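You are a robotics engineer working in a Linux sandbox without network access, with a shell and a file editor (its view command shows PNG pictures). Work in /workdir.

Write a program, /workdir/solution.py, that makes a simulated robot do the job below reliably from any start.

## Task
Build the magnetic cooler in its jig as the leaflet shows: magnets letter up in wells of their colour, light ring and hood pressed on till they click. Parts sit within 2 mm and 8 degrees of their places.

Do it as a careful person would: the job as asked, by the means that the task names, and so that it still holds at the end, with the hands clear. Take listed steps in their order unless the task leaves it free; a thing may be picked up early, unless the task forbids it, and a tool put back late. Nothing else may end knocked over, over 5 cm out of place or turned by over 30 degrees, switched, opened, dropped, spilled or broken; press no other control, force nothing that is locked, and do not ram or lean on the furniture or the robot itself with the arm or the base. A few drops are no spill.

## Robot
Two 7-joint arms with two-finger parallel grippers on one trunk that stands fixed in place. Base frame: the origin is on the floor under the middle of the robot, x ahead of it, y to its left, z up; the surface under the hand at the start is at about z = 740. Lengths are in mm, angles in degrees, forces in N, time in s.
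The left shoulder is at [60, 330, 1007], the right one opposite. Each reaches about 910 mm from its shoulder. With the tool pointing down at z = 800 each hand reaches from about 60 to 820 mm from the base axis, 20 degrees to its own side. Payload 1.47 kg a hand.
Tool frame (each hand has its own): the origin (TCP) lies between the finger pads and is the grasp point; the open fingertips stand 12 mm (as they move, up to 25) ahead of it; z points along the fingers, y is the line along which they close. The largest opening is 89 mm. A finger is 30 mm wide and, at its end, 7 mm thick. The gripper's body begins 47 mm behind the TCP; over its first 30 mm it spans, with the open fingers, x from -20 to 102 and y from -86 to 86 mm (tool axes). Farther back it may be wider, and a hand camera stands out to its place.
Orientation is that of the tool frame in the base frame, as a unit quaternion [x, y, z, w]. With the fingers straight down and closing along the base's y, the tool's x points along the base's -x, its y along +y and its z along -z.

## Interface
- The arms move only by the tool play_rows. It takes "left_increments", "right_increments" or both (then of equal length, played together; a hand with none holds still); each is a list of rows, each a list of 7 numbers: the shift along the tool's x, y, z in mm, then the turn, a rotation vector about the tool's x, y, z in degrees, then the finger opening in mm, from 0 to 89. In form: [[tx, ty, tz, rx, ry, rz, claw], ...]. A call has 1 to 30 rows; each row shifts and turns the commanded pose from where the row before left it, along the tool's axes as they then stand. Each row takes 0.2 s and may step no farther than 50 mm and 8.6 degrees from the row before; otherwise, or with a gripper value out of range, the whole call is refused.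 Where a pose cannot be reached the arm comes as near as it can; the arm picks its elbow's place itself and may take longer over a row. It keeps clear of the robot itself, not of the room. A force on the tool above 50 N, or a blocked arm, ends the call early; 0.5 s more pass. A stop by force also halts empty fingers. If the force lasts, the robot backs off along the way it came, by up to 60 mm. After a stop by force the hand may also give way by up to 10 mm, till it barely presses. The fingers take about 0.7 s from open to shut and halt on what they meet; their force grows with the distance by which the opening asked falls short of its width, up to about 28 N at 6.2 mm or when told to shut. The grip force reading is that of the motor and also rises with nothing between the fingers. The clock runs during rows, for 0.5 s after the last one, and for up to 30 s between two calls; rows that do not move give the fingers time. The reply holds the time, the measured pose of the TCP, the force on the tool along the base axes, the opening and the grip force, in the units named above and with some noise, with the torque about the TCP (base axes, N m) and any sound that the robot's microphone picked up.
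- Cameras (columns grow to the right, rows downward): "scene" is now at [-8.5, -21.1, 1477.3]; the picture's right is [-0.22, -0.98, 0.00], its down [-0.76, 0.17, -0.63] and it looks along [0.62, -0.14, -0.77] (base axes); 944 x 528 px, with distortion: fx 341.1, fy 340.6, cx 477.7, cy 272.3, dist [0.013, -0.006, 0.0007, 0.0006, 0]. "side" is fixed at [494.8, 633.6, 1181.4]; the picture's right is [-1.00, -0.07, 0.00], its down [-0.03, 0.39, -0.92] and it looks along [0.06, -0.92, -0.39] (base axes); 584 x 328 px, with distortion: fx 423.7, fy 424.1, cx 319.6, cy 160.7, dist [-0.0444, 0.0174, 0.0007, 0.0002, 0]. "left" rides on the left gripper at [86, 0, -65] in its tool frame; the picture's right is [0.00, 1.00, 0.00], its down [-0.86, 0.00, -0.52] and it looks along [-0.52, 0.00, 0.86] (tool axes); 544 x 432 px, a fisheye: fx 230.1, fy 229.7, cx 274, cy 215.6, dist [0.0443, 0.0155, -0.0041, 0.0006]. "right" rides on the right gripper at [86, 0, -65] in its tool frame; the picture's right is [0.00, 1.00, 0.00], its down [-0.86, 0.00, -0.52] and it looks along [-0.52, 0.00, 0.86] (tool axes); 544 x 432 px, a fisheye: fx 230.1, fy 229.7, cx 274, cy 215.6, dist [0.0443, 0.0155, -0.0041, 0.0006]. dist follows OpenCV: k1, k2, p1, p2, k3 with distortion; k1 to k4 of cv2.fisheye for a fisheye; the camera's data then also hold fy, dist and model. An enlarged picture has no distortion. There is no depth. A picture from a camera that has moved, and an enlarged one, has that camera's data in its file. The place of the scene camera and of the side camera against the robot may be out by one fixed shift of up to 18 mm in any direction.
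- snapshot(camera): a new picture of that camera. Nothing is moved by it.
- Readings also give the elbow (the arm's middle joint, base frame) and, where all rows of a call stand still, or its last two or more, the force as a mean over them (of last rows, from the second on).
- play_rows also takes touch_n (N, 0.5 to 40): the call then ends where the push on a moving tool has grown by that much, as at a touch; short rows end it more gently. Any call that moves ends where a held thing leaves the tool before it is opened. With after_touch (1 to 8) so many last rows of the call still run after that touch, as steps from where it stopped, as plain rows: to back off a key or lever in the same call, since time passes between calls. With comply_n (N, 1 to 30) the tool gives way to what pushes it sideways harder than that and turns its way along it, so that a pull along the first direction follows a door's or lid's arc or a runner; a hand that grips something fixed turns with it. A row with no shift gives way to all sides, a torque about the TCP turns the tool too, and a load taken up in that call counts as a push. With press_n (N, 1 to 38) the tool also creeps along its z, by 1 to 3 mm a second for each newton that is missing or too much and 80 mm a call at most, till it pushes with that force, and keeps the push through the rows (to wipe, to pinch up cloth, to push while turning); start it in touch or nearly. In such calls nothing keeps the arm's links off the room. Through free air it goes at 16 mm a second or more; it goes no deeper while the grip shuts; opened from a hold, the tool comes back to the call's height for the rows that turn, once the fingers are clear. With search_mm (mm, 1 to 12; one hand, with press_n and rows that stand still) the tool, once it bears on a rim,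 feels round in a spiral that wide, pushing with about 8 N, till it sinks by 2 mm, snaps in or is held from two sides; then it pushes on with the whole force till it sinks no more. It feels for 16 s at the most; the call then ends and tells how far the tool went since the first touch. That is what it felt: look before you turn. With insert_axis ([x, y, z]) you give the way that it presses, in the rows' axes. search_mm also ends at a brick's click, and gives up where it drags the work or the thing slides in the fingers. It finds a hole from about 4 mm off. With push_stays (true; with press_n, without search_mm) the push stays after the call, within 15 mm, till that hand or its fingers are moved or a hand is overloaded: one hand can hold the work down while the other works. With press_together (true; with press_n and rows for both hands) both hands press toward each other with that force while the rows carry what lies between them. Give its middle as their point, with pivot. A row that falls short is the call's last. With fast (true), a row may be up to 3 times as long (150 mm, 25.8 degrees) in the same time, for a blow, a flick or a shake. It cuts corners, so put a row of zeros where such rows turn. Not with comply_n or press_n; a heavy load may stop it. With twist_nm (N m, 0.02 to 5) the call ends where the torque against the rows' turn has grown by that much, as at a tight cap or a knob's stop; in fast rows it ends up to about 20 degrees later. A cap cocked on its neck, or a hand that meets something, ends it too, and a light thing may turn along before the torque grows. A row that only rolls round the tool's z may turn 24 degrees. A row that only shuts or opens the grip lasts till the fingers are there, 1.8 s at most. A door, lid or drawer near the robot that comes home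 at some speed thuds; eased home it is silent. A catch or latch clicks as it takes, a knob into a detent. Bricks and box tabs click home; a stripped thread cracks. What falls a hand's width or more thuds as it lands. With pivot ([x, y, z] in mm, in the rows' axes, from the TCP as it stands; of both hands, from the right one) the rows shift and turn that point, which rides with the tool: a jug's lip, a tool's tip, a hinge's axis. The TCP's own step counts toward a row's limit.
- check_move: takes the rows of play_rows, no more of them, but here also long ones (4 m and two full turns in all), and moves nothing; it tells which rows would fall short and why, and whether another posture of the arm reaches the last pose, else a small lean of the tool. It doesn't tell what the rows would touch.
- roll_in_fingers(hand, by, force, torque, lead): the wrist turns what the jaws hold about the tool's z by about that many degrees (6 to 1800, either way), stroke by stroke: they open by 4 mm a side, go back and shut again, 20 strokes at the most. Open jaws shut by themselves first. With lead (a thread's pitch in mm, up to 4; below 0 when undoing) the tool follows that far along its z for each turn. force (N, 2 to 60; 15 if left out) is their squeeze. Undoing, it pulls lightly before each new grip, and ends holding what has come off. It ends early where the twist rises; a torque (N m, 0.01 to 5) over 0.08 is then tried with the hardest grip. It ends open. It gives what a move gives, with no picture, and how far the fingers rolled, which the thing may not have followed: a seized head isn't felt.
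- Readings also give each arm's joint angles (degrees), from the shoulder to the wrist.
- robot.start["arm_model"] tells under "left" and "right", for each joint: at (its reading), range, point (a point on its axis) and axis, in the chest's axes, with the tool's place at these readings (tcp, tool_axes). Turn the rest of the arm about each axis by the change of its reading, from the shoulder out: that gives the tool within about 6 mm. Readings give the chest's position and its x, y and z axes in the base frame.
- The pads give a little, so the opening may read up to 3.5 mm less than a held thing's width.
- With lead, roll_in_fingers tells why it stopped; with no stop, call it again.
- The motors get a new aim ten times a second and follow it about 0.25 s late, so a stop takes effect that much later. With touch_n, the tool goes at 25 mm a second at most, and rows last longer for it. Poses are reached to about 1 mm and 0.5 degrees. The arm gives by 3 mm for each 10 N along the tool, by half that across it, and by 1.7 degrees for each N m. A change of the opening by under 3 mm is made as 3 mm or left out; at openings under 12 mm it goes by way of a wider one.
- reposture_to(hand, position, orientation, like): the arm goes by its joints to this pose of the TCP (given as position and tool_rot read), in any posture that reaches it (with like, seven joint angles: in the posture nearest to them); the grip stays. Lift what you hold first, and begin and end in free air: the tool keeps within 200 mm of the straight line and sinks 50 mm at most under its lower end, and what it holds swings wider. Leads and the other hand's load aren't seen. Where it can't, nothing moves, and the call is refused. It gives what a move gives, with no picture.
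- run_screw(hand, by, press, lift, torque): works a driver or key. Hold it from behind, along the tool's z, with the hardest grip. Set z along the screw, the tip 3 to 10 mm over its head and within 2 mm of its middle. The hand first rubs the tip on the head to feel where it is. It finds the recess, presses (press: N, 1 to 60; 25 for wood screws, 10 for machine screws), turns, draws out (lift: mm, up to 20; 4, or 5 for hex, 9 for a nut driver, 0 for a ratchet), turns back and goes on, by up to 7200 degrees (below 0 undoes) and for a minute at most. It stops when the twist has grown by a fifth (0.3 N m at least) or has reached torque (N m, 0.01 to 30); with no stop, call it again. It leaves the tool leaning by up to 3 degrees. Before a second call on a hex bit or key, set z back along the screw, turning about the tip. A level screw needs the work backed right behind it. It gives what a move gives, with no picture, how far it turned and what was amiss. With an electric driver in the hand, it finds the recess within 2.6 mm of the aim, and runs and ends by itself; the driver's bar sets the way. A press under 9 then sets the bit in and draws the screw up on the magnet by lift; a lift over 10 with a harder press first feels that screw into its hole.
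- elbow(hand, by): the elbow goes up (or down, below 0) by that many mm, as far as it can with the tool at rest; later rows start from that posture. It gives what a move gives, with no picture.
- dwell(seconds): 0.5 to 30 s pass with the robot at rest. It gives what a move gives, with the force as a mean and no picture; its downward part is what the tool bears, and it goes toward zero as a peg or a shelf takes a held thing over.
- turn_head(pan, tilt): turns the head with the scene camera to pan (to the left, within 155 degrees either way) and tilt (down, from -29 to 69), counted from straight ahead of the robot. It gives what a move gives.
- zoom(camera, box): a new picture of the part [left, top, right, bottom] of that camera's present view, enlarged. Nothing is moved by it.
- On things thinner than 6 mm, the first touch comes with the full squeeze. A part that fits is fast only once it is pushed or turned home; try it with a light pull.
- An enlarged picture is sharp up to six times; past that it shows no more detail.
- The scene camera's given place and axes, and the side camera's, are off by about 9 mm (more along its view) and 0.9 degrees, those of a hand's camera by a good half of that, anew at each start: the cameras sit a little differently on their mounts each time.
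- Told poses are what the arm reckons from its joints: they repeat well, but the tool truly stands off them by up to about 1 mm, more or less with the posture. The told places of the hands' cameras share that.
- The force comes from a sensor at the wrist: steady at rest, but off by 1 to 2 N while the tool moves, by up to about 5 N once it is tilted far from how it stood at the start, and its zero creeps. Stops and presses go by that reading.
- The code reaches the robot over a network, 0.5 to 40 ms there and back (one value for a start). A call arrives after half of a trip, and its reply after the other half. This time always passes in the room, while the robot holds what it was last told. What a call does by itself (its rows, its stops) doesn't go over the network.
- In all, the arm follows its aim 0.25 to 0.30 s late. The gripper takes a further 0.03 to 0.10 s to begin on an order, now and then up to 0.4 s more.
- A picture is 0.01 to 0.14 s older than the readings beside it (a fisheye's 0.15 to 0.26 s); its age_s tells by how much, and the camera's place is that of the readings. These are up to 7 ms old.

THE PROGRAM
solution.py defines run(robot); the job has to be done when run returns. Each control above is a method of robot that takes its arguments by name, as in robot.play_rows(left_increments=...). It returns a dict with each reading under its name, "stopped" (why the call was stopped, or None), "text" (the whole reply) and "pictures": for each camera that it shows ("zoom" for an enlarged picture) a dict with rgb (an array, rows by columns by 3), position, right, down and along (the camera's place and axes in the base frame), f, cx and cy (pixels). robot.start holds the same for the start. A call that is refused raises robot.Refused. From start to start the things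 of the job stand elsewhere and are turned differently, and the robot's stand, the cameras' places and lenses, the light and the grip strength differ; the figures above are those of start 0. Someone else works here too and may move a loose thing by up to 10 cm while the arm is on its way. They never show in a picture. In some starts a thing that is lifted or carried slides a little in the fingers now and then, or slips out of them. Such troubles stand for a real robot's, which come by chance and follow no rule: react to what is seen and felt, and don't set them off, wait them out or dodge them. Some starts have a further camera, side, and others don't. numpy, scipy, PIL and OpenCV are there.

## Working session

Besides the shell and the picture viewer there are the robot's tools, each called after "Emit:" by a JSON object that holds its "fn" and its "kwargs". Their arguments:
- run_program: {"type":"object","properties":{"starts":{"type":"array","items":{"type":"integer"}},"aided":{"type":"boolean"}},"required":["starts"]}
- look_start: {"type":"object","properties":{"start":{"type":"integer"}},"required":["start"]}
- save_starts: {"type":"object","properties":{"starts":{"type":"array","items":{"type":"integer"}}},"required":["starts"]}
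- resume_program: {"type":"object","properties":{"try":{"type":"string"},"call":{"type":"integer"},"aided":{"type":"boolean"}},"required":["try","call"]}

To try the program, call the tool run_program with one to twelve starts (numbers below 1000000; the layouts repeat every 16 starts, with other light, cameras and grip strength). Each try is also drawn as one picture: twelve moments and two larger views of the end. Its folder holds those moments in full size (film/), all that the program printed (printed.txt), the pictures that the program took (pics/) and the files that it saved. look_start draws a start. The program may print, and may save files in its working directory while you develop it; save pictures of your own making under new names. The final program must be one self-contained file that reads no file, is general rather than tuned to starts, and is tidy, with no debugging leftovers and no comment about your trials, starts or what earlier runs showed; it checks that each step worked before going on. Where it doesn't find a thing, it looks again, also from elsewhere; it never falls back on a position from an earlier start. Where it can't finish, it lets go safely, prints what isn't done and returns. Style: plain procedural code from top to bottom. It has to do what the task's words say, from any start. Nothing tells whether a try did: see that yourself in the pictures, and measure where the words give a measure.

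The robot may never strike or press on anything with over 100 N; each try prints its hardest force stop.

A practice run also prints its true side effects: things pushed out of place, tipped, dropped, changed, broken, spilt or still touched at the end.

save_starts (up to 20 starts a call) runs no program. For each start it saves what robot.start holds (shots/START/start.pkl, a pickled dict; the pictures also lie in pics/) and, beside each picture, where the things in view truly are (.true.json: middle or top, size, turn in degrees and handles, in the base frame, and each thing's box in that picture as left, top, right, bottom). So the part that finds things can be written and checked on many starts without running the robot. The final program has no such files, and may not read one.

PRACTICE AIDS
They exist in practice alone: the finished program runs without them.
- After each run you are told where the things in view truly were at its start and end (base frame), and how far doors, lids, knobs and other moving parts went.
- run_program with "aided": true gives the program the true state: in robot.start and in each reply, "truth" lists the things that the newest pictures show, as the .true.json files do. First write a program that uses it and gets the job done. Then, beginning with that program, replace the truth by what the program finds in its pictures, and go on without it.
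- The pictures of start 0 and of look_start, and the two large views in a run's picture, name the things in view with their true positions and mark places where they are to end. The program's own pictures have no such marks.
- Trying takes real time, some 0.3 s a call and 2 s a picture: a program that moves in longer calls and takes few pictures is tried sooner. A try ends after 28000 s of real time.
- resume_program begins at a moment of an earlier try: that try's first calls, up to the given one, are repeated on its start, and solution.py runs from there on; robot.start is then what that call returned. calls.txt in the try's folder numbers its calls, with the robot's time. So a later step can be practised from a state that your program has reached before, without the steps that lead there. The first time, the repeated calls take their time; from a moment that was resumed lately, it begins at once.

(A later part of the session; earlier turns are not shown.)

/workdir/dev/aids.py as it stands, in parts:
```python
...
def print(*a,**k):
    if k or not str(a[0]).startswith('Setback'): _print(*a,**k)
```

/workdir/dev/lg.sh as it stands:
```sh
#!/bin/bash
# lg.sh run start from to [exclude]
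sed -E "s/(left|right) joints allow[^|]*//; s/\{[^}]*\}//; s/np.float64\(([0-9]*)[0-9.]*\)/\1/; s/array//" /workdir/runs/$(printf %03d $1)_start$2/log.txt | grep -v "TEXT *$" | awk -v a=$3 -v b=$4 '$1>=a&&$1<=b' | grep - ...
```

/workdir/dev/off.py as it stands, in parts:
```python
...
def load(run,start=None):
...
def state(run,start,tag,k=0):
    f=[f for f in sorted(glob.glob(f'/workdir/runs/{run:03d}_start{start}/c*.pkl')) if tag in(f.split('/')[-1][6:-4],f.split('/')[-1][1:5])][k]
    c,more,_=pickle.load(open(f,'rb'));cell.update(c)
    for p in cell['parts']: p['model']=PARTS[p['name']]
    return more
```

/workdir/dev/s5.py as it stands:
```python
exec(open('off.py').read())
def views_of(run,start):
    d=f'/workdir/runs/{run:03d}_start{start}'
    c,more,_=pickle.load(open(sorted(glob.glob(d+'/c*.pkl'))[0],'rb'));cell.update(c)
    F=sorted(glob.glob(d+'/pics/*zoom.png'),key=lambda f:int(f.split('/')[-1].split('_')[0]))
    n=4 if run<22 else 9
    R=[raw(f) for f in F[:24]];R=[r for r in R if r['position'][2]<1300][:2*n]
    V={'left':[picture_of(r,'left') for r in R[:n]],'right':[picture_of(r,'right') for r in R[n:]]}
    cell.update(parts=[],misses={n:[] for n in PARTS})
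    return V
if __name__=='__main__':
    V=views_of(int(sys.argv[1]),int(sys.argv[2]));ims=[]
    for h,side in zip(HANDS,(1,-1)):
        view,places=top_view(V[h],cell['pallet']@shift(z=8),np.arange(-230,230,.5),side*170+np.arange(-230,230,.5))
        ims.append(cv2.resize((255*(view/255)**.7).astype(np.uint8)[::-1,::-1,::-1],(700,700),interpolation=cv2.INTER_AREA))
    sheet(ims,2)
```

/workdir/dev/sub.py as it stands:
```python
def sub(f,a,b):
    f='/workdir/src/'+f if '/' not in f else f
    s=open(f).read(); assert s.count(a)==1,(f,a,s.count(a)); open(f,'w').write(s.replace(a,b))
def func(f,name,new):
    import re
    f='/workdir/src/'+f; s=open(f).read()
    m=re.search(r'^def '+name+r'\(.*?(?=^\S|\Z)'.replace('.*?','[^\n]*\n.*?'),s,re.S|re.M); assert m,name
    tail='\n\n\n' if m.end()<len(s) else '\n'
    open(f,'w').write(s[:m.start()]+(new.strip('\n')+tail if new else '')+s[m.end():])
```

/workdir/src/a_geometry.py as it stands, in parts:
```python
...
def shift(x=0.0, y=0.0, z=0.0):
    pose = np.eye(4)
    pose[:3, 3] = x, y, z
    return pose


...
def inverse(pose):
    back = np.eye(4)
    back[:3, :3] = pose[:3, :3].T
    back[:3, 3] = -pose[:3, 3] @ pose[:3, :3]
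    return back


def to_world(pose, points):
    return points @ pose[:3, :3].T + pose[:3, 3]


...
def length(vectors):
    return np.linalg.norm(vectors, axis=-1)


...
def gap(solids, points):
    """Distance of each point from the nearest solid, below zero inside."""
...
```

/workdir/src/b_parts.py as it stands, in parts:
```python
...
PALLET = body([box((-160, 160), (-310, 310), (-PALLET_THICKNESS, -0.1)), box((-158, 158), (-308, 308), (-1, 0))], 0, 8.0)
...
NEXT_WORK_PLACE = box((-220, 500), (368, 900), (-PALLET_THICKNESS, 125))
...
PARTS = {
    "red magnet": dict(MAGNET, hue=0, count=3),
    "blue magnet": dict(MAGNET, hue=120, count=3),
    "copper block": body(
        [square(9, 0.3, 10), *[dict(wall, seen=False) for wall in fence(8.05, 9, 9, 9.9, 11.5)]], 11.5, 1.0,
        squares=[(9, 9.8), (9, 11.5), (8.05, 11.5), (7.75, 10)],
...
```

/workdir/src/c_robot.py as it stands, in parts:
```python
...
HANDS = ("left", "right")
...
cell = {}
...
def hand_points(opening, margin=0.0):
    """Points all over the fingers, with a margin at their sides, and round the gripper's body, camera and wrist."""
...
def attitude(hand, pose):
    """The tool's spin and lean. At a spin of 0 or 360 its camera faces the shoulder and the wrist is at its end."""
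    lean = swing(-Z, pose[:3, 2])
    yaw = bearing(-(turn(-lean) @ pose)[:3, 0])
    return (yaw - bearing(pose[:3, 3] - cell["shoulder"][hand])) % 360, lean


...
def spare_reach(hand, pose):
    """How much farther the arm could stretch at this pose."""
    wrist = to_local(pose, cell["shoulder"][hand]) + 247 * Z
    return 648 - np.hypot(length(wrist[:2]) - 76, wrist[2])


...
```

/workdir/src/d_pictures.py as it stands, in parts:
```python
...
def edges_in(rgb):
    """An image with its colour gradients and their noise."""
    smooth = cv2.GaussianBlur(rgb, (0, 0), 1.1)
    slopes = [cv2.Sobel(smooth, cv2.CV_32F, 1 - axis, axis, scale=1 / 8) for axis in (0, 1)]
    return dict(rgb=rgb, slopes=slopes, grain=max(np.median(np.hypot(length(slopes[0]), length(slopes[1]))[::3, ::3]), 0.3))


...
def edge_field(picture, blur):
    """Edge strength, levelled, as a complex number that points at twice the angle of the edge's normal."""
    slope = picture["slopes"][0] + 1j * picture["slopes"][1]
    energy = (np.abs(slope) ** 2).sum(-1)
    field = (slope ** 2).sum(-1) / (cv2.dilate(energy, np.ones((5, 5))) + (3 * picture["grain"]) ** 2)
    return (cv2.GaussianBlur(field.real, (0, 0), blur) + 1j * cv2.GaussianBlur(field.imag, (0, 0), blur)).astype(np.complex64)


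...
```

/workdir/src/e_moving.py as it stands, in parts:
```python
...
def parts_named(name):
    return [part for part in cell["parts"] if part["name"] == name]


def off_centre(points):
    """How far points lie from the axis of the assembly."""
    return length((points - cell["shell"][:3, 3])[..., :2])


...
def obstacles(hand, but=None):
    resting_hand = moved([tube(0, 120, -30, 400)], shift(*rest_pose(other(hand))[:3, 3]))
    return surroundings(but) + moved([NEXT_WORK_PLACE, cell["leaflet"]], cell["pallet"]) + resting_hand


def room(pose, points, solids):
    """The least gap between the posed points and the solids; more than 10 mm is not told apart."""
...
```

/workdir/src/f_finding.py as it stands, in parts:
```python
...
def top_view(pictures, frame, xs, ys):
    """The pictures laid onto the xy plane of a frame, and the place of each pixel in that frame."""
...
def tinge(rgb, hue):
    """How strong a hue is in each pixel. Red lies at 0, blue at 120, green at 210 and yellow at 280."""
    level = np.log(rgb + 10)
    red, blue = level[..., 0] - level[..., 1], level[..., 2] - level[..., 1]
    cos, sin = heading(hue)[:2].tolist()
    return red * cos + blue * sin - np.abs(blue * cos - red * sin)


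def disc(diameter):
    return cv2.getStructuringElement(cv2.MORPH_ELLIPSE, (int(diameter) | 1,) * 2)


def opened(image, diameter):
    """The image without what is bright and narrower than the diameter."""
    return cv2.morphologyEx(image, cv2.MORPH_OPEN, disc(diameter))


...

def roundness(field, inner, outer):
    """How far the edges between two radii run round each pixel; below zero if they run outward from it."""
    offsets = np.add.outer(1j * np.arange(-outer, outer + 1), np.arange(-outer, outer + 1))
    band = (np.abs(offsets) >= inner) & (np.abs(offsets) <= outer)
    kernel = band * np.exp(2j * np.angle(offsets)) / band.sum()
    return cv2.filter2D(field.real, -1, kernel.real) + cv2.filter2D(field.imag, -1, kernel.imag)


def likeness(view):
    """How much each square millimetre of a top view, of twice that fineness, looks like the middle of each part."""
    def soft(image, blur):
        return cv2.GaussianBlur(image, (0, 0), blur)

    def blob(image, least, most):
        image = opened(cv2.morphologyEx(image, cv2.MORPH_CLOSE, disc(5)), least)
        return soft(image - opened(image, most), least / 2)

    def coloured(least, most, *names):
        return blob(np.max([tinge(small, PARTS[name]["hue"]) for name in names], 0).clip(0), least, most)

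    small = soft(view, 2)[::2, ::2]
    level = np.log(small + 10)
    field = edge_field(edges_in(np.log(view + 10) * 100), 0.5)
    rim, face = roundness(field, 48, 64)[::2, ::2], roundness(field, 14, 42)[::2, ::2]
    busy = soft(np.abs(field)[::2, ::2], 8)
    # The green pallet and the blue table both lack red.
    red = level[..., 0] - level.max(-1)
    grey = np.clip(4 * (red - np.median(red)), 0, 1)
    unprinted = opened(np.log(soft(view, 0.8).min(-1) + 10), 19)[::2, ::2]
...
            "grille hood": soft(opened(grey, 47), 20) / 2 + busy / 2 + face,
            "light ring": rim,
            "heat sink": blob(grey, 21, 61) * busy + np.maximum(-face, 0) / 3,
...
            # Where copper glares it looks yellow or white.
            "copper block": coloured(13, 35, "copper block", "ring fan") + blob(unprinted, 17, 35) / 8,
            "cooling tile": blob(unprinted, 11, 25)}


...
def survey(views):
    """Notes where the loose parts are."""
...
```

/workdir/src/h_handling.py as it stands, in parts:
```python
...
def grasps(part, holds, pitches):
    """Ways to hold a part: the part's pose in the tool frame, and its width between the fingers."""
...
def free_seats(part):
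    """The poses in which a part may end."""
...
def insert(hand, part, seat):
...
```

```bash
cd /workdir; for d in runs/026_* runs/022_*; do echo ${d##*start} $(grep -a " touch " $d/log.txt | awk '{print $3,$4}') ; for h in right left; do grep -a "mount $h" $d/log.txt | tail -1 | sed 's/  */ /g' | cut -d' ' -f4-; done; done; cd dev; cat > /tmp/t.py <<'E'
exec(open('off.py').read())
for s in (5,9):
    state(26,s,'blue_magnet',-1);part=[p for p in parts_named('blue magnet') if not p['fitted']][0]
    print(cell['shell'][:3,3],cell['shoulder'])
    for h in HANDS:
        built=obstacles(h,part)
        for hold in part['model']['holds']:
            grip,w=next(grasps(dict(part,pose=cell['shell']),[hold],[0]))
            R=sorted([(round(room(s@inverse(grip),hand_points(15),built),2),round(spare_reach(h,s@inverse(grip))),round(attitude(h,s@inverse(grip))[0])) for s in free_seats(part)])[::-1][:4]
            print(h,hold,np.array(R).tolist())
E
python3 /tmp/t.py
```

```text
0 right 763.96 right 764.06 left 762.56 left 762.6
right [-0.72 -3.09 3.25 0.05 -0.24 0.19 0. -0. 0. -0.01 -0.01 0. ] 3.09
left [-3.13 3.32 -0.62 -0.19 0.23 -0.53 0.13 -0.18 0. 0. -0. -0.04] 3.0
11 right 763.94 right 763.94 left 764.04 left 763.94
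right [-1.05 -3.75 0.11 -0.16 -0.36 -0.08 0.01 0.01 0. -0. -0.01 0.02] 1.63
left [-1.73 3.49 4.22 0.34 -0.16 0.04 -0. -0. -0. -0. -0. -0. ] 0.7
14 right 763.5 right 763.5 left 764.6 left 764.7
right [ 7.06 -5.5 -2.47 -0.07 -0.12 -0.34 0. 0. 0. -0.01 -0. -0. ] 1.41
left [-0.22 -1.03 -1.06 -0.57 -0.11 0.41 -0. 0. -0. -0.02 -0.01 0. ] 2.04
3 right 763.65 right 763.65 left 763.62 left 763.66
right [-5.55 1.01 -9.98 0.46 0.23 -0.24 0. 0. -0. -0.01 -0.01 0. ] 2.06
left [-0.6 -4.47 -8.64 -0.41 -0.5 0.36 -0. 0. -0. -0.01 -0. 0. ] 1.38
5 right 764.6 right 764.5 left 762.74 left 762.94
right [-2.33 -0.88 -2.11 -0.08 0.13 -0.34 0.01 0.01 0. -0. -0.01 0. ] 3.29
left [ 3.05 0.27 2.47 0.09 -0.28 0.04 0.04 -0.05 0. -0.01 0. -0.05] 0.92
8 right 763.29 right 763.49 left 763.6 left 763.9
right [-0.99 -3.88 4.33 0.24 0.05 0.07 -0. -0. 0. -0.01 0.01 0. ] 1.75
left [ 2.72 -2.13 1.76 0.2 -0.19 0.14 0.01 -0.02 0. -0.02 0. -0.02] 1.32
9 right 763.4 right 763.3 left 763.87 left 763.87
right [ 1.28 2.49 -4.12 0.16 0.47 0.08 -0. -0. -0. -0. -0.01 -0. ] 2.49
left [ 1.93 -2.13 13.56 0.07 -0.03 -0.11 0.01 -0.01 0. -0.01 -0. -0.01] 2.0
1 right 763.99 right 763.99 left 763.9 left 764.0
right [-1.41 -1.14 -1.37 0.34 0.29 0.52 0. 0. -0. -0. -0. 0. ] 2.53
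left [-0.17 1.98 -4.67 -0.54 -0.08 -0.48 -0. 0. -0. -0.02 -0. 0. ] 1.18
12 right 763.75 right 763.65 left 763.57 left 763.87
right [-5.04 -1.18 0.21 0.46 0.01 0.69 -0. -0. 0. -0. -0. 0. ] 2.12
left [ 2.1 5.27 -5. -0.52 -0.01 -0.41 -0.22 0.24 -0. -0. -0. 0.06] 3.06
2 right 763.5 right 763.6 left 763.57 left 763.57
right [-3.14 -3.01 -2.24 0.01 -0.13 -0.22 -0. -0. 0. -0.01 0.02 -0. ] 1.45
left [ 3.09 -0.77 -4.95 -0.49 -0.13 0.42 -0. 0. -0. -0.01 -0.01 -0. ] 3.44
[675.37  19.62 762.94] {'left': array([  60.1,  330.1, 1006.9]), 'right': array([  60.1, -329.9, 1006.9])}
left (0, 4.9) [[-1.96, 15.0, 312.0], [-1.96, 15.0, 132.0], [-2.04, 15.0, 222.0], [-2.04, 15.0, 42.0]]
left (12.5, 4.9) [[0.84, 3.0, 357.0], [-1.43, 3.0, 342.0], [-1.46, 5.0, 327.0], [-1.47, 3.0, 12.0]]
left (-12.5, 4.9) [[0.84, 3.0, 177.0], [-1.43, 3.0, 162.0], [-1.46, 5.0, 147.0], [-1.47, 3.0, 192.0]]
right (0, 4.9) [[-1.96, 6.0, 257.0], [-1.96, 6.0, 77.0], [-2.04, 6.0, 347.0], [-2.04, 6.0, 167.0]]
right (12.5, 4.9) [[0.84, -1.0, 303.0], [-1.43, 2.0, 288.0], [-1.46, 5.0, 273.0], [-1.47, -3.0, 317.0]]
right (-12.5, 4.9) [[0.84, -1.0, 123.0], [-1.43, 2.0, 108.0], [-1.46, 5.0, 93.0], [-1.47, -3.0, 137.0]]
[675.09  19.57 763.87] {'left': array([  59.77,  330.02, 1007.  ]), 'right': array([  60.03, -329.98, 1007.  ])}
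left (0, 4.9) [[-1.99, 15.0, 312.0], [-1.99, 15.0, 132.0], [-2.14, 15.0, 222.0], [-2.14, 15.0, 42.0]]
left (12.5, 4.9) [[0.84, 3.0, 357.0], [-1.36, 3.0, 342.0], [-1.43, 5.0, 328.0], [-1.5, 4.0, 27.0]]
left (-12.5, 4.9) [[0.84, 3.0, 177.0], [-1.36, 3.0, 162.0], [-1.43, 5.0, 148.0], [-1.5, 4.0, 207.0]]
right (0, 4.9) [[-1.99, 6.0, 257.0], [-1.99, 6.0, 77.0], [-2.14, 6.0, 347.0], [-2.14, 6.0, 167.0]]
right (12.5, 4.9) [[0.84, -1.0, 303.0], [-1.36, 2.0, 288.0], [-1.43, 6.0, 273.0], [-1.5, -5.0, 332.0]]
right (-12.5, 4.9) [[0.84, -1.0, 123.0], [-1.36, 2.0, 108.0], [-1.43, 6.0, 93.0], [-1.5, -5.0, 152.0]]
```

```bash
cd /workdir; X="steady\|mount \| cal \|fitted\|bear\|found\|TEXT\|assembly\|closed"; bash dev/lg.sh 26 0 1175 1290 "$X" | cut -c1-150; echo == 8;  bash dev/lg.sh 26 8 0 9999 "$X"| grep "inspect.*\(copper\|sink\|fan\)" | cut -c1-150; grep -a "found \(copper\|heat\|ring fan\)" runs/026_start8/log.txt | sed 's/  */ /g' | head -15
```

```text
1181.0 inspect right blue magnet [89.42 0.35 0.34 0.78] [546.83 -108.79 758.2 ] 89.42 T[547.0, -109.0, 758.0] T90 Y-92.0 [750.0, 766.0]
1181.0 colour 0.61
1181.0 marked 54.45 4.6
1181.0 plan_moving 57.82 [-12. 0. 21.62] 12 4 65 (153, ([0.16, 4.04, -0. ])) 25.0
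1192.0 pick right blue magnet 0.64 [0.35 0.1 -0.01 0. 0.04 0.03] [-12. 0. 21.62] (153, ([0.13, 4.06, -0. ]))
1218.7 inspect right blue magnet [0.25 0.63 0.64 0.63 0.64] [554.62 -106.57 757.12] 0.0 T[554.0, -107.0, 757.0] T180 Y34.0 [752.0, 762.0]
1218.7 colour 0.56
1218.7 marked 35.86 2.69
1218.7 plan_moving 203.31 [-12. -0. 21.62] 12 4 65 (204, ([0.12, -0.34, 0. ])) 115.0
1229.2 pick right blue magnet 0.84 [-0.14 0.04 0. -0.01 0.02 -0. ] [-12. -0. 21.62] (204, ([0.12, -0.32, 0. ]))
1252.3 inspect right blue magnet [89.82 0.8 ] [553.79 -107.35 757.99] 89.82 T[553.0, -107.0, 758.0] T90 Y-22.0 [751.0, 765.0]
1252.3 colour 0.61
1252.3 marked 57.14 45.57
1252.3 plan_moving 55.39 [-12. -0. 19.62] 12 4 65 (222, ([0.17, -0.07, 0. ])) 25.0
1255.0 pick right blue magnet 0.84 [-0.54 0.12 0. -0.02 0.01 -0.01] [-12. -0. 19.62] (222, ([0.14, -0.06, 0. ]))
1284.0 inspect right blue magnet [0.13 0.84 0.84] [553.93 -105.71 757.2 ] 0.0 T[554.0, -106.0, 757.0] T0 Y-99.0 [752.0, 762.0]
1284.0 colour 0.58
1284.0 marked 35.53 74.96
1286.2 pick right blue magnet 0.81 [0.3 0.32 0.01 0.01 0.01 -0. ] [12.5 0. 24.92] (124, ([0. , 0.02, -0. ]))
== 8
 577.9 inspect right copper block [52.68 0.03 0.08 0.25] [667.11 -385.99 775.46] 52.68 T[676.0, -417.0, 756.0] T0 Y-43.0 [752.0, 760.0]
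 635.0 inspect right copper block [83.87 0.05 0.11 0.19] [686.25 -444.78 763. ] 83.87 T[676.0, -417.0, 756.0] T0 Y-43.0 [752.0, 760.0]
 691.1 inspect right copper block [77.76 -0.02 0.13 0.52] [685.52 -372.98 761.43] 77.76 T[676.0, -417.0, 756.0] T0 Y-43.0 [752.0, 760.0]
 744.1 inspect right copper block [0.37 -0.05 0.63 0.63] [485.21 -173.95 757.42] 0.0 T[486.0, -174.0, 758.0] T0 Y-45.0 [752.0, 763.0]
 791.9 inspect right copper block [0.86 0.63 0.62] [573.65 -130.36 769.79] 0.0 T[575.0, -130.0, 770.0] T0 Y-88.0 [764.0, 775.0]
 933.8 inspect right heat sink [48.37 0.06 0.07 0.12] [568.15 -374.82 773.77] 48.37 T[566.0, -354.0, 766.0] T0 Y-29.0 [752.0, 780.0]
 984.6 inspect right heat sink [51.07 0.06 0.06 0.07] [585.72 -341.12 780.5 ] 51.07 T[566.0, -354.0, 766.0] T0 Y-29.0 [752.0, 780.0]
1031.5 inspect left heat sink [43.43 -0.05 0.07 0.13] [571.66 -122.97 798.69] 43.43 T[576.0, -130.0, 776.0] T0 Y-89.0 [774.0, 778.0]
1089.9 inspect right heat sink [28.81 -0.08 0.27 0.72] [363.12 -119.45 757.42] 28.81 T[364.0, -119.0, 758.0] T29 Y17.0 [735.0, 780.0]
1222.6 inspect right heat sink [9.25 0.75 0.41] [575.64 -133.84 785.96] 9.25 T[577.0, -134.0, 787.0] T10 Y-93.0 [773.0, 801.0]
1264.0 inspect right heat sink [0.25 0.76 0.75] [575.35 -129.04 785.45] 0.0 T[576.0, -129.0, 786.0] T0 Y-88.0 [776.0, 796.0]
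1271.6 inspect right ring fan [0.16 0.97 0.97] [675.53 -416.89 755.26] 0.0 T[676.0, -417.0, 756.0] T0 Y-43.0 [752.0, 760.0]
1318.4 inspect right ring fan [0.31 0.96 0.95] [576. -128.01 792.27] 0.0 T[577.0, -128.0, 793.0] T0 Y48.0 [789.0, 797.0]
1360.3 inspect right ring fan [0.24 0.96 0.95] [576.2 -130.56 792.2 ] 0.0 T[577.0, -131.0, 793.0] T0 Y62.0 [789.0, 797.0]
1391.4 inspect right ring fan [0.26 0.95 0.95] [576.39 -130.01 792.27] 0.0 T[577.0, -130.0, 793.0] T0 Y62.0 [789.0, 797.0]
1422.8 inspect right ring fan [0.22 0.94 0.94] [576.29 -129.55 792.31] 0.0 T[577.0, -130.0, 793.0] T0 Y62.0 [789.0, 797.0]
1452.5 inspect right ring fan [0.19 0.95 0.94] [576.28 -129.58 792.52] 0.0 T[577.0, -130.0, 793.0] T0 Y62.0 [789.0, 797.0]
1498.9 inspect right ring fan [11.23 0.2 0.23 0.09] [572.32 -121.9 770.13] 11.23 T[576.0, -129.0, 770.0] T0 Y-90.0 [764.0, 775.0]
1545.5 inspect left ring fan [45.2 0.33 0.37 0.91] [609.24 -135.89 781.7 ] 45.2 T[610.0, -136.0, 782.0] T45 Y69.0 [760.0, 803.0]
1602.6 inspect left ring fan [0.15 0.97 0.96] [459.53 -160.05 755.96] 0.0 T[460.0, -160.0, 756.0] T0 Y-4.0 [752.0, 760.0]
1647.9 inspect left ring fan [21.82 0.93] [581.45 -130.43 798.5 ] 21.82 T[582.0, -130.0, 799.0] T22 Y15.0 [784.0, 813.0]
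1691.0 inspect left ring fan [22.42 0.15 0.15 0.28] [570.73 -123.77 777.68] 22.42 T[576.0, -130.0, 776.0] T0 Y-91.0 [774.0, 778.0]
1741.8 inspect right ring fan [21.13 -0.22 0.96] [632.39 -146.03 763.19] 21.13 T[633.0, -146.0, 764.0] T21 Y17.0 [749.0, 778.0]
1790.3 inspect right ring fan [19.08 0.19 0.1 -0.12] [576.61 -128.76 800.82] 19.08 T[577.0, -130.0, 786.0] T0 Y-91.0 [776.0, 796.0]
1835.1 inspect left ring fan [51.8 -0.05 0.18 0.88] [606.52 -125.13 783.16] 51.8 T[607.0, -125.0, 783.0] T52 Y-28.0 [757.0, 810.0]
 89.2 found ring fan 0.54/0.03 [ 673. -417. 760.]
 89.2 found heat sink 0.11/0.11 [ 569. -369. 773.]
 89.2 found copper block 0.08/0.06 [ 655. -389. 763.]
 148.3 found ring fan 0.54/0.03 [ 673. -417. 760.]
 148.3 found heat sink 0.14/0.11 [ 567. -369. 773.]
 148.3 found copper block 0.11/0.07 [ 655. -389. 763.]
 616.8 found ring fan 0.53/0.02 [ 673. -416. 760.]
 616.8 found heat sink 0.11/0.10 [ 488. -183. 773.]
 616.8 found copper block 0.05/0.06 [ 699. -443. 751.]
 672.2 found ring fan 0.50/0.02 [ 674. -416. 760.]
 672.2 found heat sink 0.10/0.09 [ 490. -180. 773.]
 672.2 found copper block 0.06/0.08 [ 674. -383. 763.]
 724.0 found ring fan 0.46/0.02 [ 674. -415. 760.]
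 724.0 found heat sink 0.13/0.09 [ 564. -371. 773.]
 724.0 found copper block 0.19/0.08 [ 485. -174. 763.]
```

```bash
cd /workdir; bash dev/lg.sh 26 8 740 1500 | grep "assembly\|AT SEAT\|feel_in\|held" | cut -c1-100; cd dev; rm -f /tmp/a.png; python3 s5.py 26 8
```

```text
 762.2 held 0.59 [0.44 -0.88 0. -0.02 0.29 0.3 ] 18.0
 762.2 assembly 0.58 [0.06 0.62 -0.15 0.02]
 784.7 feel_in [3.8 3.7 3.7 3.2 2.6 2.6] True 2.6 [-1.3 1.3 4.7] 18.0
 791.9 assembly 0.42 [-0.86 -0.99 0.27 0.58]
 791.9 AT SEAT copper block [-0.07 0.07 0.14 0.1 -0.08 -0. ] False
 816.4 held 0.57 [0.71 -0.38 0.02 -0.02 -1.33 -0.39] 15.0
 816.4 assembly 0.52 [-0.18 0.23 0.06 -0.01]
 828.1 feel_in [0.65 0.65] True 0.65 [-1.4 -0.6 4.1] 15.0
 835.7 assembly 0.42 [0.32 0.16 0.18 -0.06]
 835.7 AT SEAT cooling tile [0.09 -0.51 -0.49 -0.1 -0.62 -0.05] False
 861.8 held 0.7 [0.24 -0.76 -0.05 -0.03 0.04 -0. ] 59.8
 861.8 assembly 0.5 [-0.15 0.04 0.21 0. ]
 881.2 feel_in [1.02 1.02] True 1.02 [-0.4 -0.4 4. ] 59.8
 888.4 assembly 0.4 [1.06 0.28 0.07 -0.32]
 888.4 AT SEAT light ring [0.03 -0.18 0.44 0.1 -0.08 1.49] False
 926.1 assembly 0.43 [0.19 0.47 0.1 -0.69]
 926.1 AT SEAT light ring [0.11 -0.14 -0.36 0.1 -0.08 3.13] True
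1126.5 held 0.75 [-0.1 -0.77 0.11 -0.29 0.13 0.13] 43.5
1126.5 assembly 0.44 [0.29 -0.09 -0.34 0.19]
1147.3 feel_in [1.45 1.35 1.55 1.45 1.25 1.55 1.55 1.55 1.55] False 1.55 [0.2 0.2 4. ] 43.5
1151.1 held 0.73 [-0.03 -0.01 0.03 -0.07 0.07 0.08] 43.5
1151.1 assembly 0.44 [0.12 -0.3 -0.29 0.08]
1172.0 feel_in [1.72 1.52 1.52 1.82 1.62 1.42 1.42 1.42 1.32] False 1.32 [-0.1 0. 4.3] 43.5
1175.8 held 0.76 [-0.01 -0.01 0.01 0.02 0.02 0.11] 43.5
1175.8 assembly 0.43 [-0.2 0.17 -0.14 0.3 ]
1194.7 feel_in [1.31 1.41 1.31 1.51 1.31 1.41 1.41 1.41 1.31] False 1.31 [-0.9 -0.1 4.8] 43.5
1198.5 held 0.78 [0.01 -0.01 -0.01 -0.01 -0. 0.1 ] 43.5
1198.5 assembly 0.44 [0.08 -0.13 -0.12 -0.3 ]
1215.0 feel_in [1.42 1.42 1.42 1.42 1.32 1.12 1.12] True 1.12 [-0.7 -0.4 3.8] 43.5
1222.6 assembly 0.42 [-0.12 -0.02 -0.1 -0.72]
1222.6 AT SEAT heat sink [0.47 -4.25 0.06 9.33 0.52 -3.63] False
1242.8 held 0.74 [0.52 -0.76 -0.21 -0.2 0.02 0.09] 43.5
1242.8 assembly 0.45 [0.62 0.23 -0.41 -0.45]
1255.2 feel_in [1.43 1.43 1.13 1.03] True 1.03 [-1.1 -0.1 4.7] 43.5
1264.0 assembly 0.41 [0.65 0.19 -1.06 -0.06]
1264.0 AT SEAT heat sink [-1.09 0.12 -0.44 0.1 -0.08 2.06] False
1288.8 held 0.87 [0.13 -0.74 -0.28 -0.18 -0.08 -0.01] 43.9
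1288.8 assembly 0.39 [2.75 -0.44 -0.81 -0.02]
1311.4 feel_in [4.81 5.21 5.01 3.41 -0.79] True -0.79 [-1.1 -0.8 4.2] 43.9
1318.4 assembly 0.1 [3.36 0.22 -0.16 -3.62]
1318.4 AT SEAT ring fan [-3.21 1.56 -0.59 0.1 -0.08 1.15] False
1330.5 held 0.85 [0.41 -0.74 -0.18 0.55 -0.06 0. ] 42.8
1330.5 assembly 0.1 [2.13 -0.85 0.03 -4.9 ]
1353.3 feel_in [7.31 7.11 7.41 7.31 5.81 -0.39] True -0.39 [-1.1 0.5 4.3] 42.8
1360.3 assembly 0.1 [2.65 0.03 -0.03 -3.44]
1360.3 AT SEAT ring fan [-3.01 -0.99 -0.66 0.1 -0.09 -0.34] False
1381.8 feel_in [-0.8 -0.8] True -0.9 [-1.5 -0.1 8.6] 6.8
1391.4 assembly 0.08 [2.4 -0.64 0.02 -0.73]
1391.4 AT SEAT ring fan [-2.82 -0.45 -0.59 0.1 -0.09 -0.16] False
1413.0 feel_in [-0.7 -0.7] True -0.9 [-1.9 -0.3 7.7] 6.8
1422.8 assembly 0.11 [3.39 0.52 -0.09 -4.64]
1422.8 AT SEAT ring fan [-2.92 0.02 -0.55 0.1 -0.08 1.82] False
1442.8 feel_in [-0.9 -0.9] True -1.1 [-1.6 -0.8 8.5] 5.1
1452.5 assembly 0.1 [3.36 0.6 -0.08 4.2 ]
1452.5 AT SEAT ring fan [-2.94 -0.01 -0.34 0.1 -0.08 2.15] False
1468.9 held 0.87 [0.5 -0.78 0.4 0.21 0.04 0. ] 43.9
1468.9 assembly 0.12 [3.41 0.24 -0.03 1.01]
1491.5 feel_in [7.35 7.15 7.45 7.45 7.25 7.35 7.25 7.25 7.25] False 7.25 [-0.2 0.2 4. ] 43.9
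```

View /tmp/a.png

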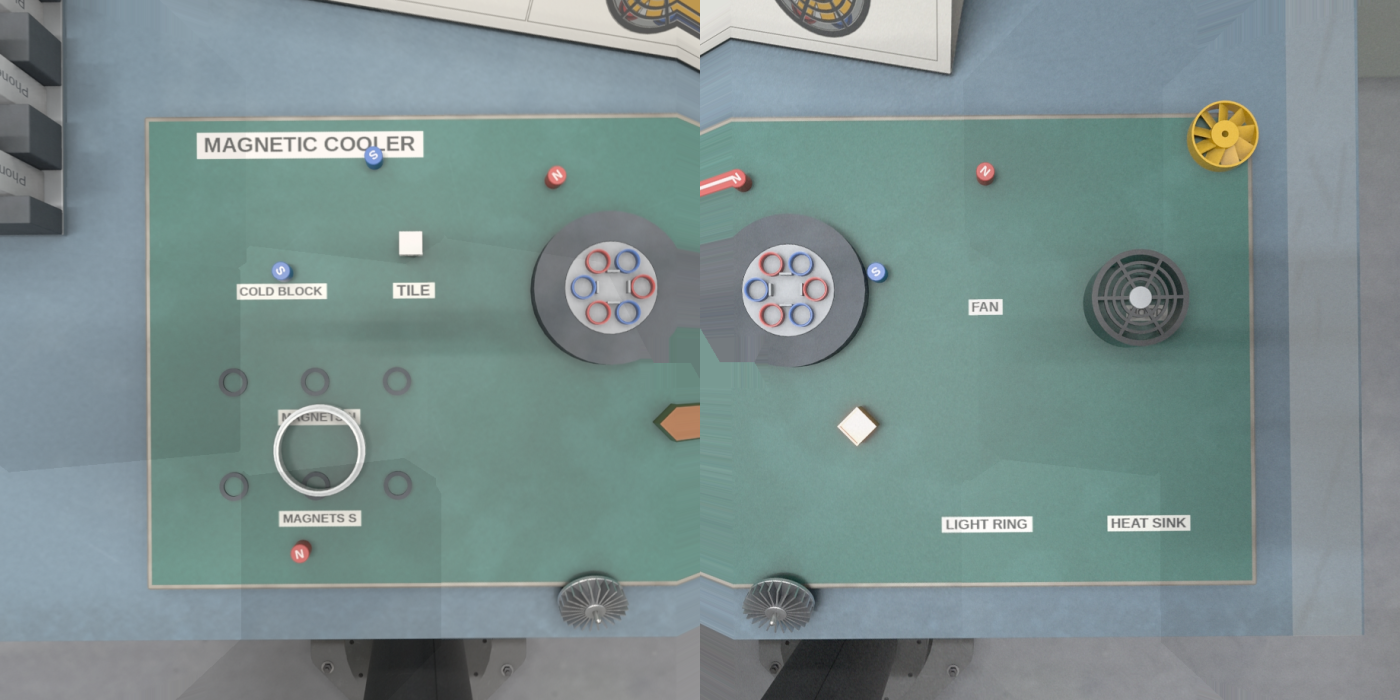

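```bash
cd /workdir/dev; cat > s6.py <<'E'
# caches top views with truth
import os
exec(open('s5.py').read().replace("__name__=='__main__'","0"))
os.makedirs('/tmp/tv',exist_ok=True)
for d in sorted(glob.glob('/workdir/runs/0*_start*')):
    run,start=int(d.split('/')[-1][:3]),int(d.split('start')[1]);f=f'/tmp/tv/{start}.pkl'
    if run<22 or os.path.exists(f) or not os.path.exists(d+'/log.txt') or ' pallet ' not in open(d+'/log.txt').readline() or not glob.glob(d+'/c*.pkl'): continue
    cell['bias']=dict.fromkeys(HANDS,np.zeros(3));V=views_of(run,start);T={}
    for g in glob.glob(f'/workdir/shots/{start%16}/pics/*.true.json'):
        for t in json.load(open(g))['things']:
            if 'centre' in t: T[t['name'],tuple(t['centre'])]=t
    H=[]
    for h,side in zip(HANDS,(1,-1)):
        view,places=top_view(V[h],cell['pallet']@shift(z=8),np.arange(-230,230,.5),side*170+np.arange(-230,230,.5))
        H.append((view.astype(np.uint8),V[h][0]['pose'][:3,3]))
    pickle.dump((H,list(T.values()),{k:cell[k] for k in('pallet','shell','leaflet')}),open(f,'wb'));print(start,end=' ')
E
python3 s6.py
cat > s7.py <<'E'
exec(open('off.py').read())
def soft(i,b): return cv2.GaussianBlur(i,(0,0),b)
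def blob(image, least, most):
    image = opened(cv2.morphologyEx(image, cv2.MORPH_CLOSE, disc(5)), least)
    return soft(image - opened(image, most), least / 2)
def cues(view):
    small = soft(view, 2)[::2, ::2];level = np.log(small + 10)
    field = edge_field(edges_in(np.log(view + 10) * 100), 0.5)
    rim, face = roundness(field, 48, 64)[::2, ::2], roundness(field, 14, 42)[::2, ::2]
    e=np.abs(field)[::2, ::2];busy = soft(e, 8)
    red = level[..., 0] - level.max(-1);grey = np.clip(4 * (red - np.median(red)), 0, 1)
    L=np.log(view.mean(-1)+10);tex=soft(np.minimum(np.abs(soft(L,.7)-soft(L,2.5)),.08),4)[::2,::2]*20
    return {'hood':dict(face=face,g=soft(opened(grey,47),20),gb=blob(grey,47,85),busy=busy,tex=soft(opened(tex,35),10)),
            'sink':dict(nf=-face,gb=blob(grey,21,61),busy=busy,tex=soft(opened(tex,23),8),ob=soft(opened(soft(e,2),23),8)),'ring':dict(rim=rim)}
for f in sorted(glob.glob('/tmp/tv/*.pkl')):
    H,T,c=pickle.load(open(f,'rb'));cell.update(c);frame=cell['pallet']@shift(z=8);R={}
    for (view,eye),side in zip(H,(1,-1)):
        places=np.stack(np.broadcast_arrays(np.arange(-230,230)[:,None],side*170+np.arange(-230,230),0.),-1)
        w=(side*places[...,1]>-12)*np.clip(2-gap(PALLET["solids"],places)/30,.3,1)*(gap([NEXT_WORK_PLACE,cell["leaflet"]],places-12*Z)>8)
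        places=to_world(frame,places);w=w*(1-.7*(off_centre(places)<70));C=cues(view.astype(np.float32))
        for n in C:
            t=[t for t in T if t['name'].endswith(n)][0];d=length((places-t['centre'])[...,:2])
            for k,m in C[n].items():
                o=R.setdefault((n,k),[0,0]);o[0]=max(o[0],(m*w*(d<14)).max());o[1]=max(o[1],(m*w*(d>45)).max())
            w=w*(d>52)
    print(f[8:-4].rjust(3),' '.join(f"{(n[0].upper()+k)}{a*100:.0f}/{b*100:.0f}" for (n,k),(a,b) in R.items()))
E
python3 s7.py
```

```text
1 12 2 0 11 14 3 5 8 9   0 Hface24/13 Hg37/54 Hgb16/42 Hbusy33/34 Htex31/68 Snf24/11 Sgb69/94 Sbusy32/34 Stex70/82 Sob22/21 Rrim34/12
  1 Hface23/14 Hg13/57 Hgb40/39 Hbusy35/34 Htex51/62 Snf24/12 Sgb91/93 Sbusy32/34 Stex92/86 Sob21/18 Rrim35/13
 11 Hface24/15 Hg17/55 Hgb44/39 Hbusy36/36 Htex55/105 Snf34/14 Sgb90/90 Sbusy36/31 Stex119/83 Sob25/21 Rrim35/11
 12 Hface25/14 Hg28/54 Hgb45/43 Hbusy35/36 Htex56/73 Snf31/9 Sgb90/93 Sbusy36/32 Stex107/84 Sob23/18 Rrim34/11
 14 Hface23/13 Hg30/61 Hgb50/41 Hbusy33/34 Htex88/58 Snf29/15 Sgb77/90 Sbusy34/32 Stex83/91 Sob22/23 Rrim32/13
  2 Hface22/13 Hg5/48 Hgb33/41 Hbusy32/33 Htex51/53 Snf29/11 Sgb72/93 Sbusy33/30 Stex79/73 Sob20/16 Rrim33/11
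  3 Hface26/16 Hg52/56 Hgb24/42 Hbusy35/37 Htex33/72 Snf33/11 Sgb92/93 Sbusy37/31 Stex103/73 Sob25/19 Rrim35/18
  5 Hface21/15 Hg22/55 Hgb44/41 Hbusy33/36 Htex43/59 Snf31/15 Sgb81/92 Sbusy36/32 Stex81/66 Sob25/19 Rrim35/12
  8 Hface19/17 Hg15/57 Hgb43/42 Hbusy32/35 Htex79/70 Snf14/11 Sgb60/93 Sbusy35/32 Stex95/86 Sob27/18 Rrim30/12
  9 Hface23/14 Hg26/60 Hgb47/34 Hbusy34/36 Htex55/66 Snf17/9 Sgb48/93 Sbusy35/32 Stex87/78 Sob26/18 Rrim33/14
```

```bash
cd /workdir/dev; python3 - <<'E'
s=open('s7.py').read()
a=s.index('def cues');b=s.index('for f in sorted')
s=s[:a]+'''
def sect(field,inner,outer,n=6):
    o=np.add.outer(1j*np.arange(-outer,outer+1),np.arange(-outer,outer+1));R=[]
    for k in range(n):
        band=(np.abs(o)>=inner)&(np.abs(o)<=outer)&(np.angle(o,deg=True)%360//(360/n)==k)
        K=(band*np.exp(2j*np.angle(o))/band.sum())
        R.append((cv2.filter2D(field.real,-1,K.real)+cv2.filter2D(field.imag,-1,K.imag))[::2,::2])
    return np.array(R)
def cues(view):
    field = edge_field(edges_in(np.log(view + 10) * 100), 0.5)
    a=np.sort(sect(field,22,48),0);b=np.sort(-sect(field,14,40),0);r=np.sort(sect(field,48,64),0);c=np.sort(-sect(field,14,34,8),0)
    return {'hood':dict(m=a.mean(0),l0=a[0],l3=a[:3].mean(0)),
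            'sink':dict(m=b.mean(0),l0=b[0],l1=b[1],l3=b[:3].mean(0),c4=c[:4].mean(0),c=c[1:5].mean(0)),'ring':dict(m=r.mean(0),l3=r[:3].mean(0))}
'''+s[b:]
open('s7.py','w').write(s)
E
python3 s7.py
```

```text
  0 Hm26/17 Hl017/13 Hl319/14 Sm25/11 Sl020/7 Sl123/10 Sl322/9 Sc424/7 Sc26/9 Rm34/12 Rl331/7
  1 Hm27/17 Hl023/10 Hl324/11 Sm28/12 Sl023/7 Sl125/9 Sl325/7 Sc428/8 Sc29/10 Rm35/13 Rl333/7
 11 Hm28/18 Hl025/9 Hl326/12 Sm34/14 Sl025/8 Sl134/10 Sl330/9 Sc432/11 Sc34/17 Rm35/11 Rl333/7
 12 Hm28/16 Hl025/10 Hl327/11 Sm33/10 Sl022/8 Sl130/10 Sl327/8 Sc430/9 Sc33/12 Rm34/11 Rl331/7
 14 Hm28/13 Hl026/6 Hl327/6 Sm30/15 Sl026/7 Sl129/9 Sl327/8 Sc431/9 Sc32/14 Rm32/13 Rl329/7
  2 Hm26/16 Hl024/5 Hl325/8 Sm31/12 Sl023/6 Sl130/10 Sl327/7 Sc431/8 Sc33/9 Rm33/11 Rl330/7
  3 Hm29/20 Hl023/15 Hl325/16 Sm33/11 Sl026/8 Sl132/9 Sl328/8 Sc428/8 Sc30/10 Rm35/18 Rl333/9
  5 Hm25/13 Hl020/6 Hl321/8 Sm32/15 Sl028/7 Sl130/10 Sl329/8 Sc431/10 Sc32/13 Rm35/12 Rl333/7
  8 Hm23/17 Hl020/12 Hl321/12 Sm16/11 Sl02/6 Sl111/9 Sl37/7 Sc413/6 Sc18/9 Rm30/12 Rl326/7
  9 Hm27/16 Hl026/10 Hl326/12 Sm19/10 Sl07/4 Sl111/9 Sl313/6 Sc416/7 Sc22/10 Rm33/14 Rl332/7
```

```bash
cd /workdir && python3 - <<'E'
import sys; sys.path.insert(0,'dev')
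from sub import *
func('f_finding.py','roundness','''
def roundness(field, inner, outer):
    """How far the edges between two radii run round each pixel, on the worse half of the way round."""
    offsets = np.add.outer(1j * np.arange(-outer, outer + 1), np.arange(-outer, outer + 1))
    scores = []
    for sector in range(8):
        band = (np.abs(offsets) >= inner) & (np.abs(offsets) <= outer) & (np.angle(offsets, deg=True) % 360 // 45 == sector)
        kernel = band * np.exp(2j * np.angle(offsets)) / band.sum()
        scores.append(cv2.filter2D(field.real, -1, kernel.real) + cv2.filter2D(field.imag, -1, kernel.imag))
    return np.sort(scores, 0)[:4].mean(0)
''')
func('f_finding.py','likeness','''
def likeness(view):
    """How much each square millimetre of a top view, of twice that fineness, looks like the middle of each part."""
    def soft(image, blur):
        return cv2.GaussianBlur(image, (0, 0), blur)

    def blob(image, least, most):
        image = opened(cv2.morphologyEx(image, cv2.MORPH_CLOSE, disc(5)), least)
        return soft(image - opened(image, most), least / 3)

    def coloured(least, most, *names):
        return blob(np.max([tinge(small, PARTS[name]["hue"]) for name in names], 0).clip(0, 0.5), least, most)

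    small = soft(view, 2)[::2, ::2]
    field = edge_field(edges_in(np.log(view + 10) * 100), 0.5)
    rim, grille, fins = (roundness(*band)[::2, ::2] for band in ((field, 48, 64), (field, 22, 46), (-field, 14, 34)))
    white = blob(opened(np.log(soft(view, 0.8).min(-1) + 10), 19)[::2, ::2], 11, 25)
    return {"ring fan": coloured(24, 61, "ring fan"),
            "light ring": rim - np.maximum(grille, 0),
            "grille hood": grille,
            "heat sink": fins,
            "red magnet": coloured(7, 25, "red magnet"),
            "blue magnet": coloured(7, 25, "blue magnet"),
            # Where copper glares it looks yellow or white.
            "copper block": coloured(13, 35, "copper block", "ring fan") + white / 8,
            "cooling tile": white}
''')
E
cd dev; cat > s8.py <<'E'
exec(open('off.py').read())
def found(n,s,p,halves,taken):
    e=min([length((t['centre']-p)[:2]) for t in T if t['name'].split()[-1]==n.split()[-1]]+[99])
    last=len(parts_named(n))==PARTS[n].get('count',1)
    if e>5 or last: print(f"{n.split()[-1][:2]}{s*100:.0f}"+(f"[{e:.0f}]" if e>5 else ''),end='')
    if last:
        print('/%.0f'%(100*max((sc[n]*w*(1-.7*(off_centre(pl)<45+PARTS[n]['width']/2))*np.all([length((pl-q)[...,:2])>(wd+PARTS[n]['width'])/2 for q,wd in taken],0)).max() for sc,w,pl,_ in halves)),end=' ')
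def top_view(pictures,frame,xs,ys):
    return pictures[0]['view'].astype(np.float32),np.stack(np.broadcast_arrays(xs[:, None], ys, 0.0), -1)
for f in sorted(glob.glob('/tmp/tv/*.pkl')):
    if sys.argv[1:] and f[8:-4] not in sys.argv[1:]: continue
    H,T,c=pickle.load(open(f,'rb'));cell.update(c,parts=[],misses={n:[] for n in PARTS},mount=dict.fromkeys(HANDS,np.eye(4)))
    print(f[8:-4].rjust(3),end=' ');survey({h:[dict(view=v,tool=shift(*e))] for h,(v,e) in zip(HANDS,H)});print()
E
python3 s8.py; cd ..; for n in "copper" "magnet"; do cat runs/026*/log.txt | grep -a -A2 "inspect.*$n" | grep -a marked | awk '{printf "%.0f ",$4}' | tr ' ' '\n' | sort -n | head -20 | tr '\n' ' '; echo; done
```

```text
  0 fa49/0 ri23/13 ho23[11]/7 si24/6 ma17/6 ma37[5]ma26/10 bl22/12 ti94/34 
  1 fa49/0 ri31/17 ho20/5 si28/6 ma24/5 ma24/9 bl44/11 ti92/40 
 11 fa49/1 ri28/13 ho22/6 si32/5 ma19/6 ma24/9 bl35/12 ti93/34 
 12 fa49/0 ri25/18 ho22/7 si30/7 ma26/3 ma24/7 bl31/11 ti91/37 
 14 fa49/2 ri29/17 ho21/6 si31/6 ma35/6 ma24/8 bl47/13 ti92/33 
  2 fa39/0 ri27/14 ho20/6 si31/5 ma26/1 ma22/6 bl38/12 ti94/28 
  3 fa49/0 ri21/16 ho22[10]/8 si28/7 ma33/3 ma12/6 bl31/12 ti93/41 
  5 fa49/1 ri33/16 ho18/6 si31/6 ma31/1 ma17/7 bl40/10 ti80/40 
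  8 fa49/1 ri21/14 ho19/8 si13/5 ma40/1 ma21/6 bl14[99]/12 ti87[99]/33 
  9 fa41/1 ri25/18 ho22/6 si16/7 ma35/8 ma42[8]ma24/22 bl49/12 ti94/46 
4 5 8 9 18 25 29 41 47 
3 3 5 5 22 26 28 28 30 30 33 33 35 35 36 36 37 37 37 38 
```

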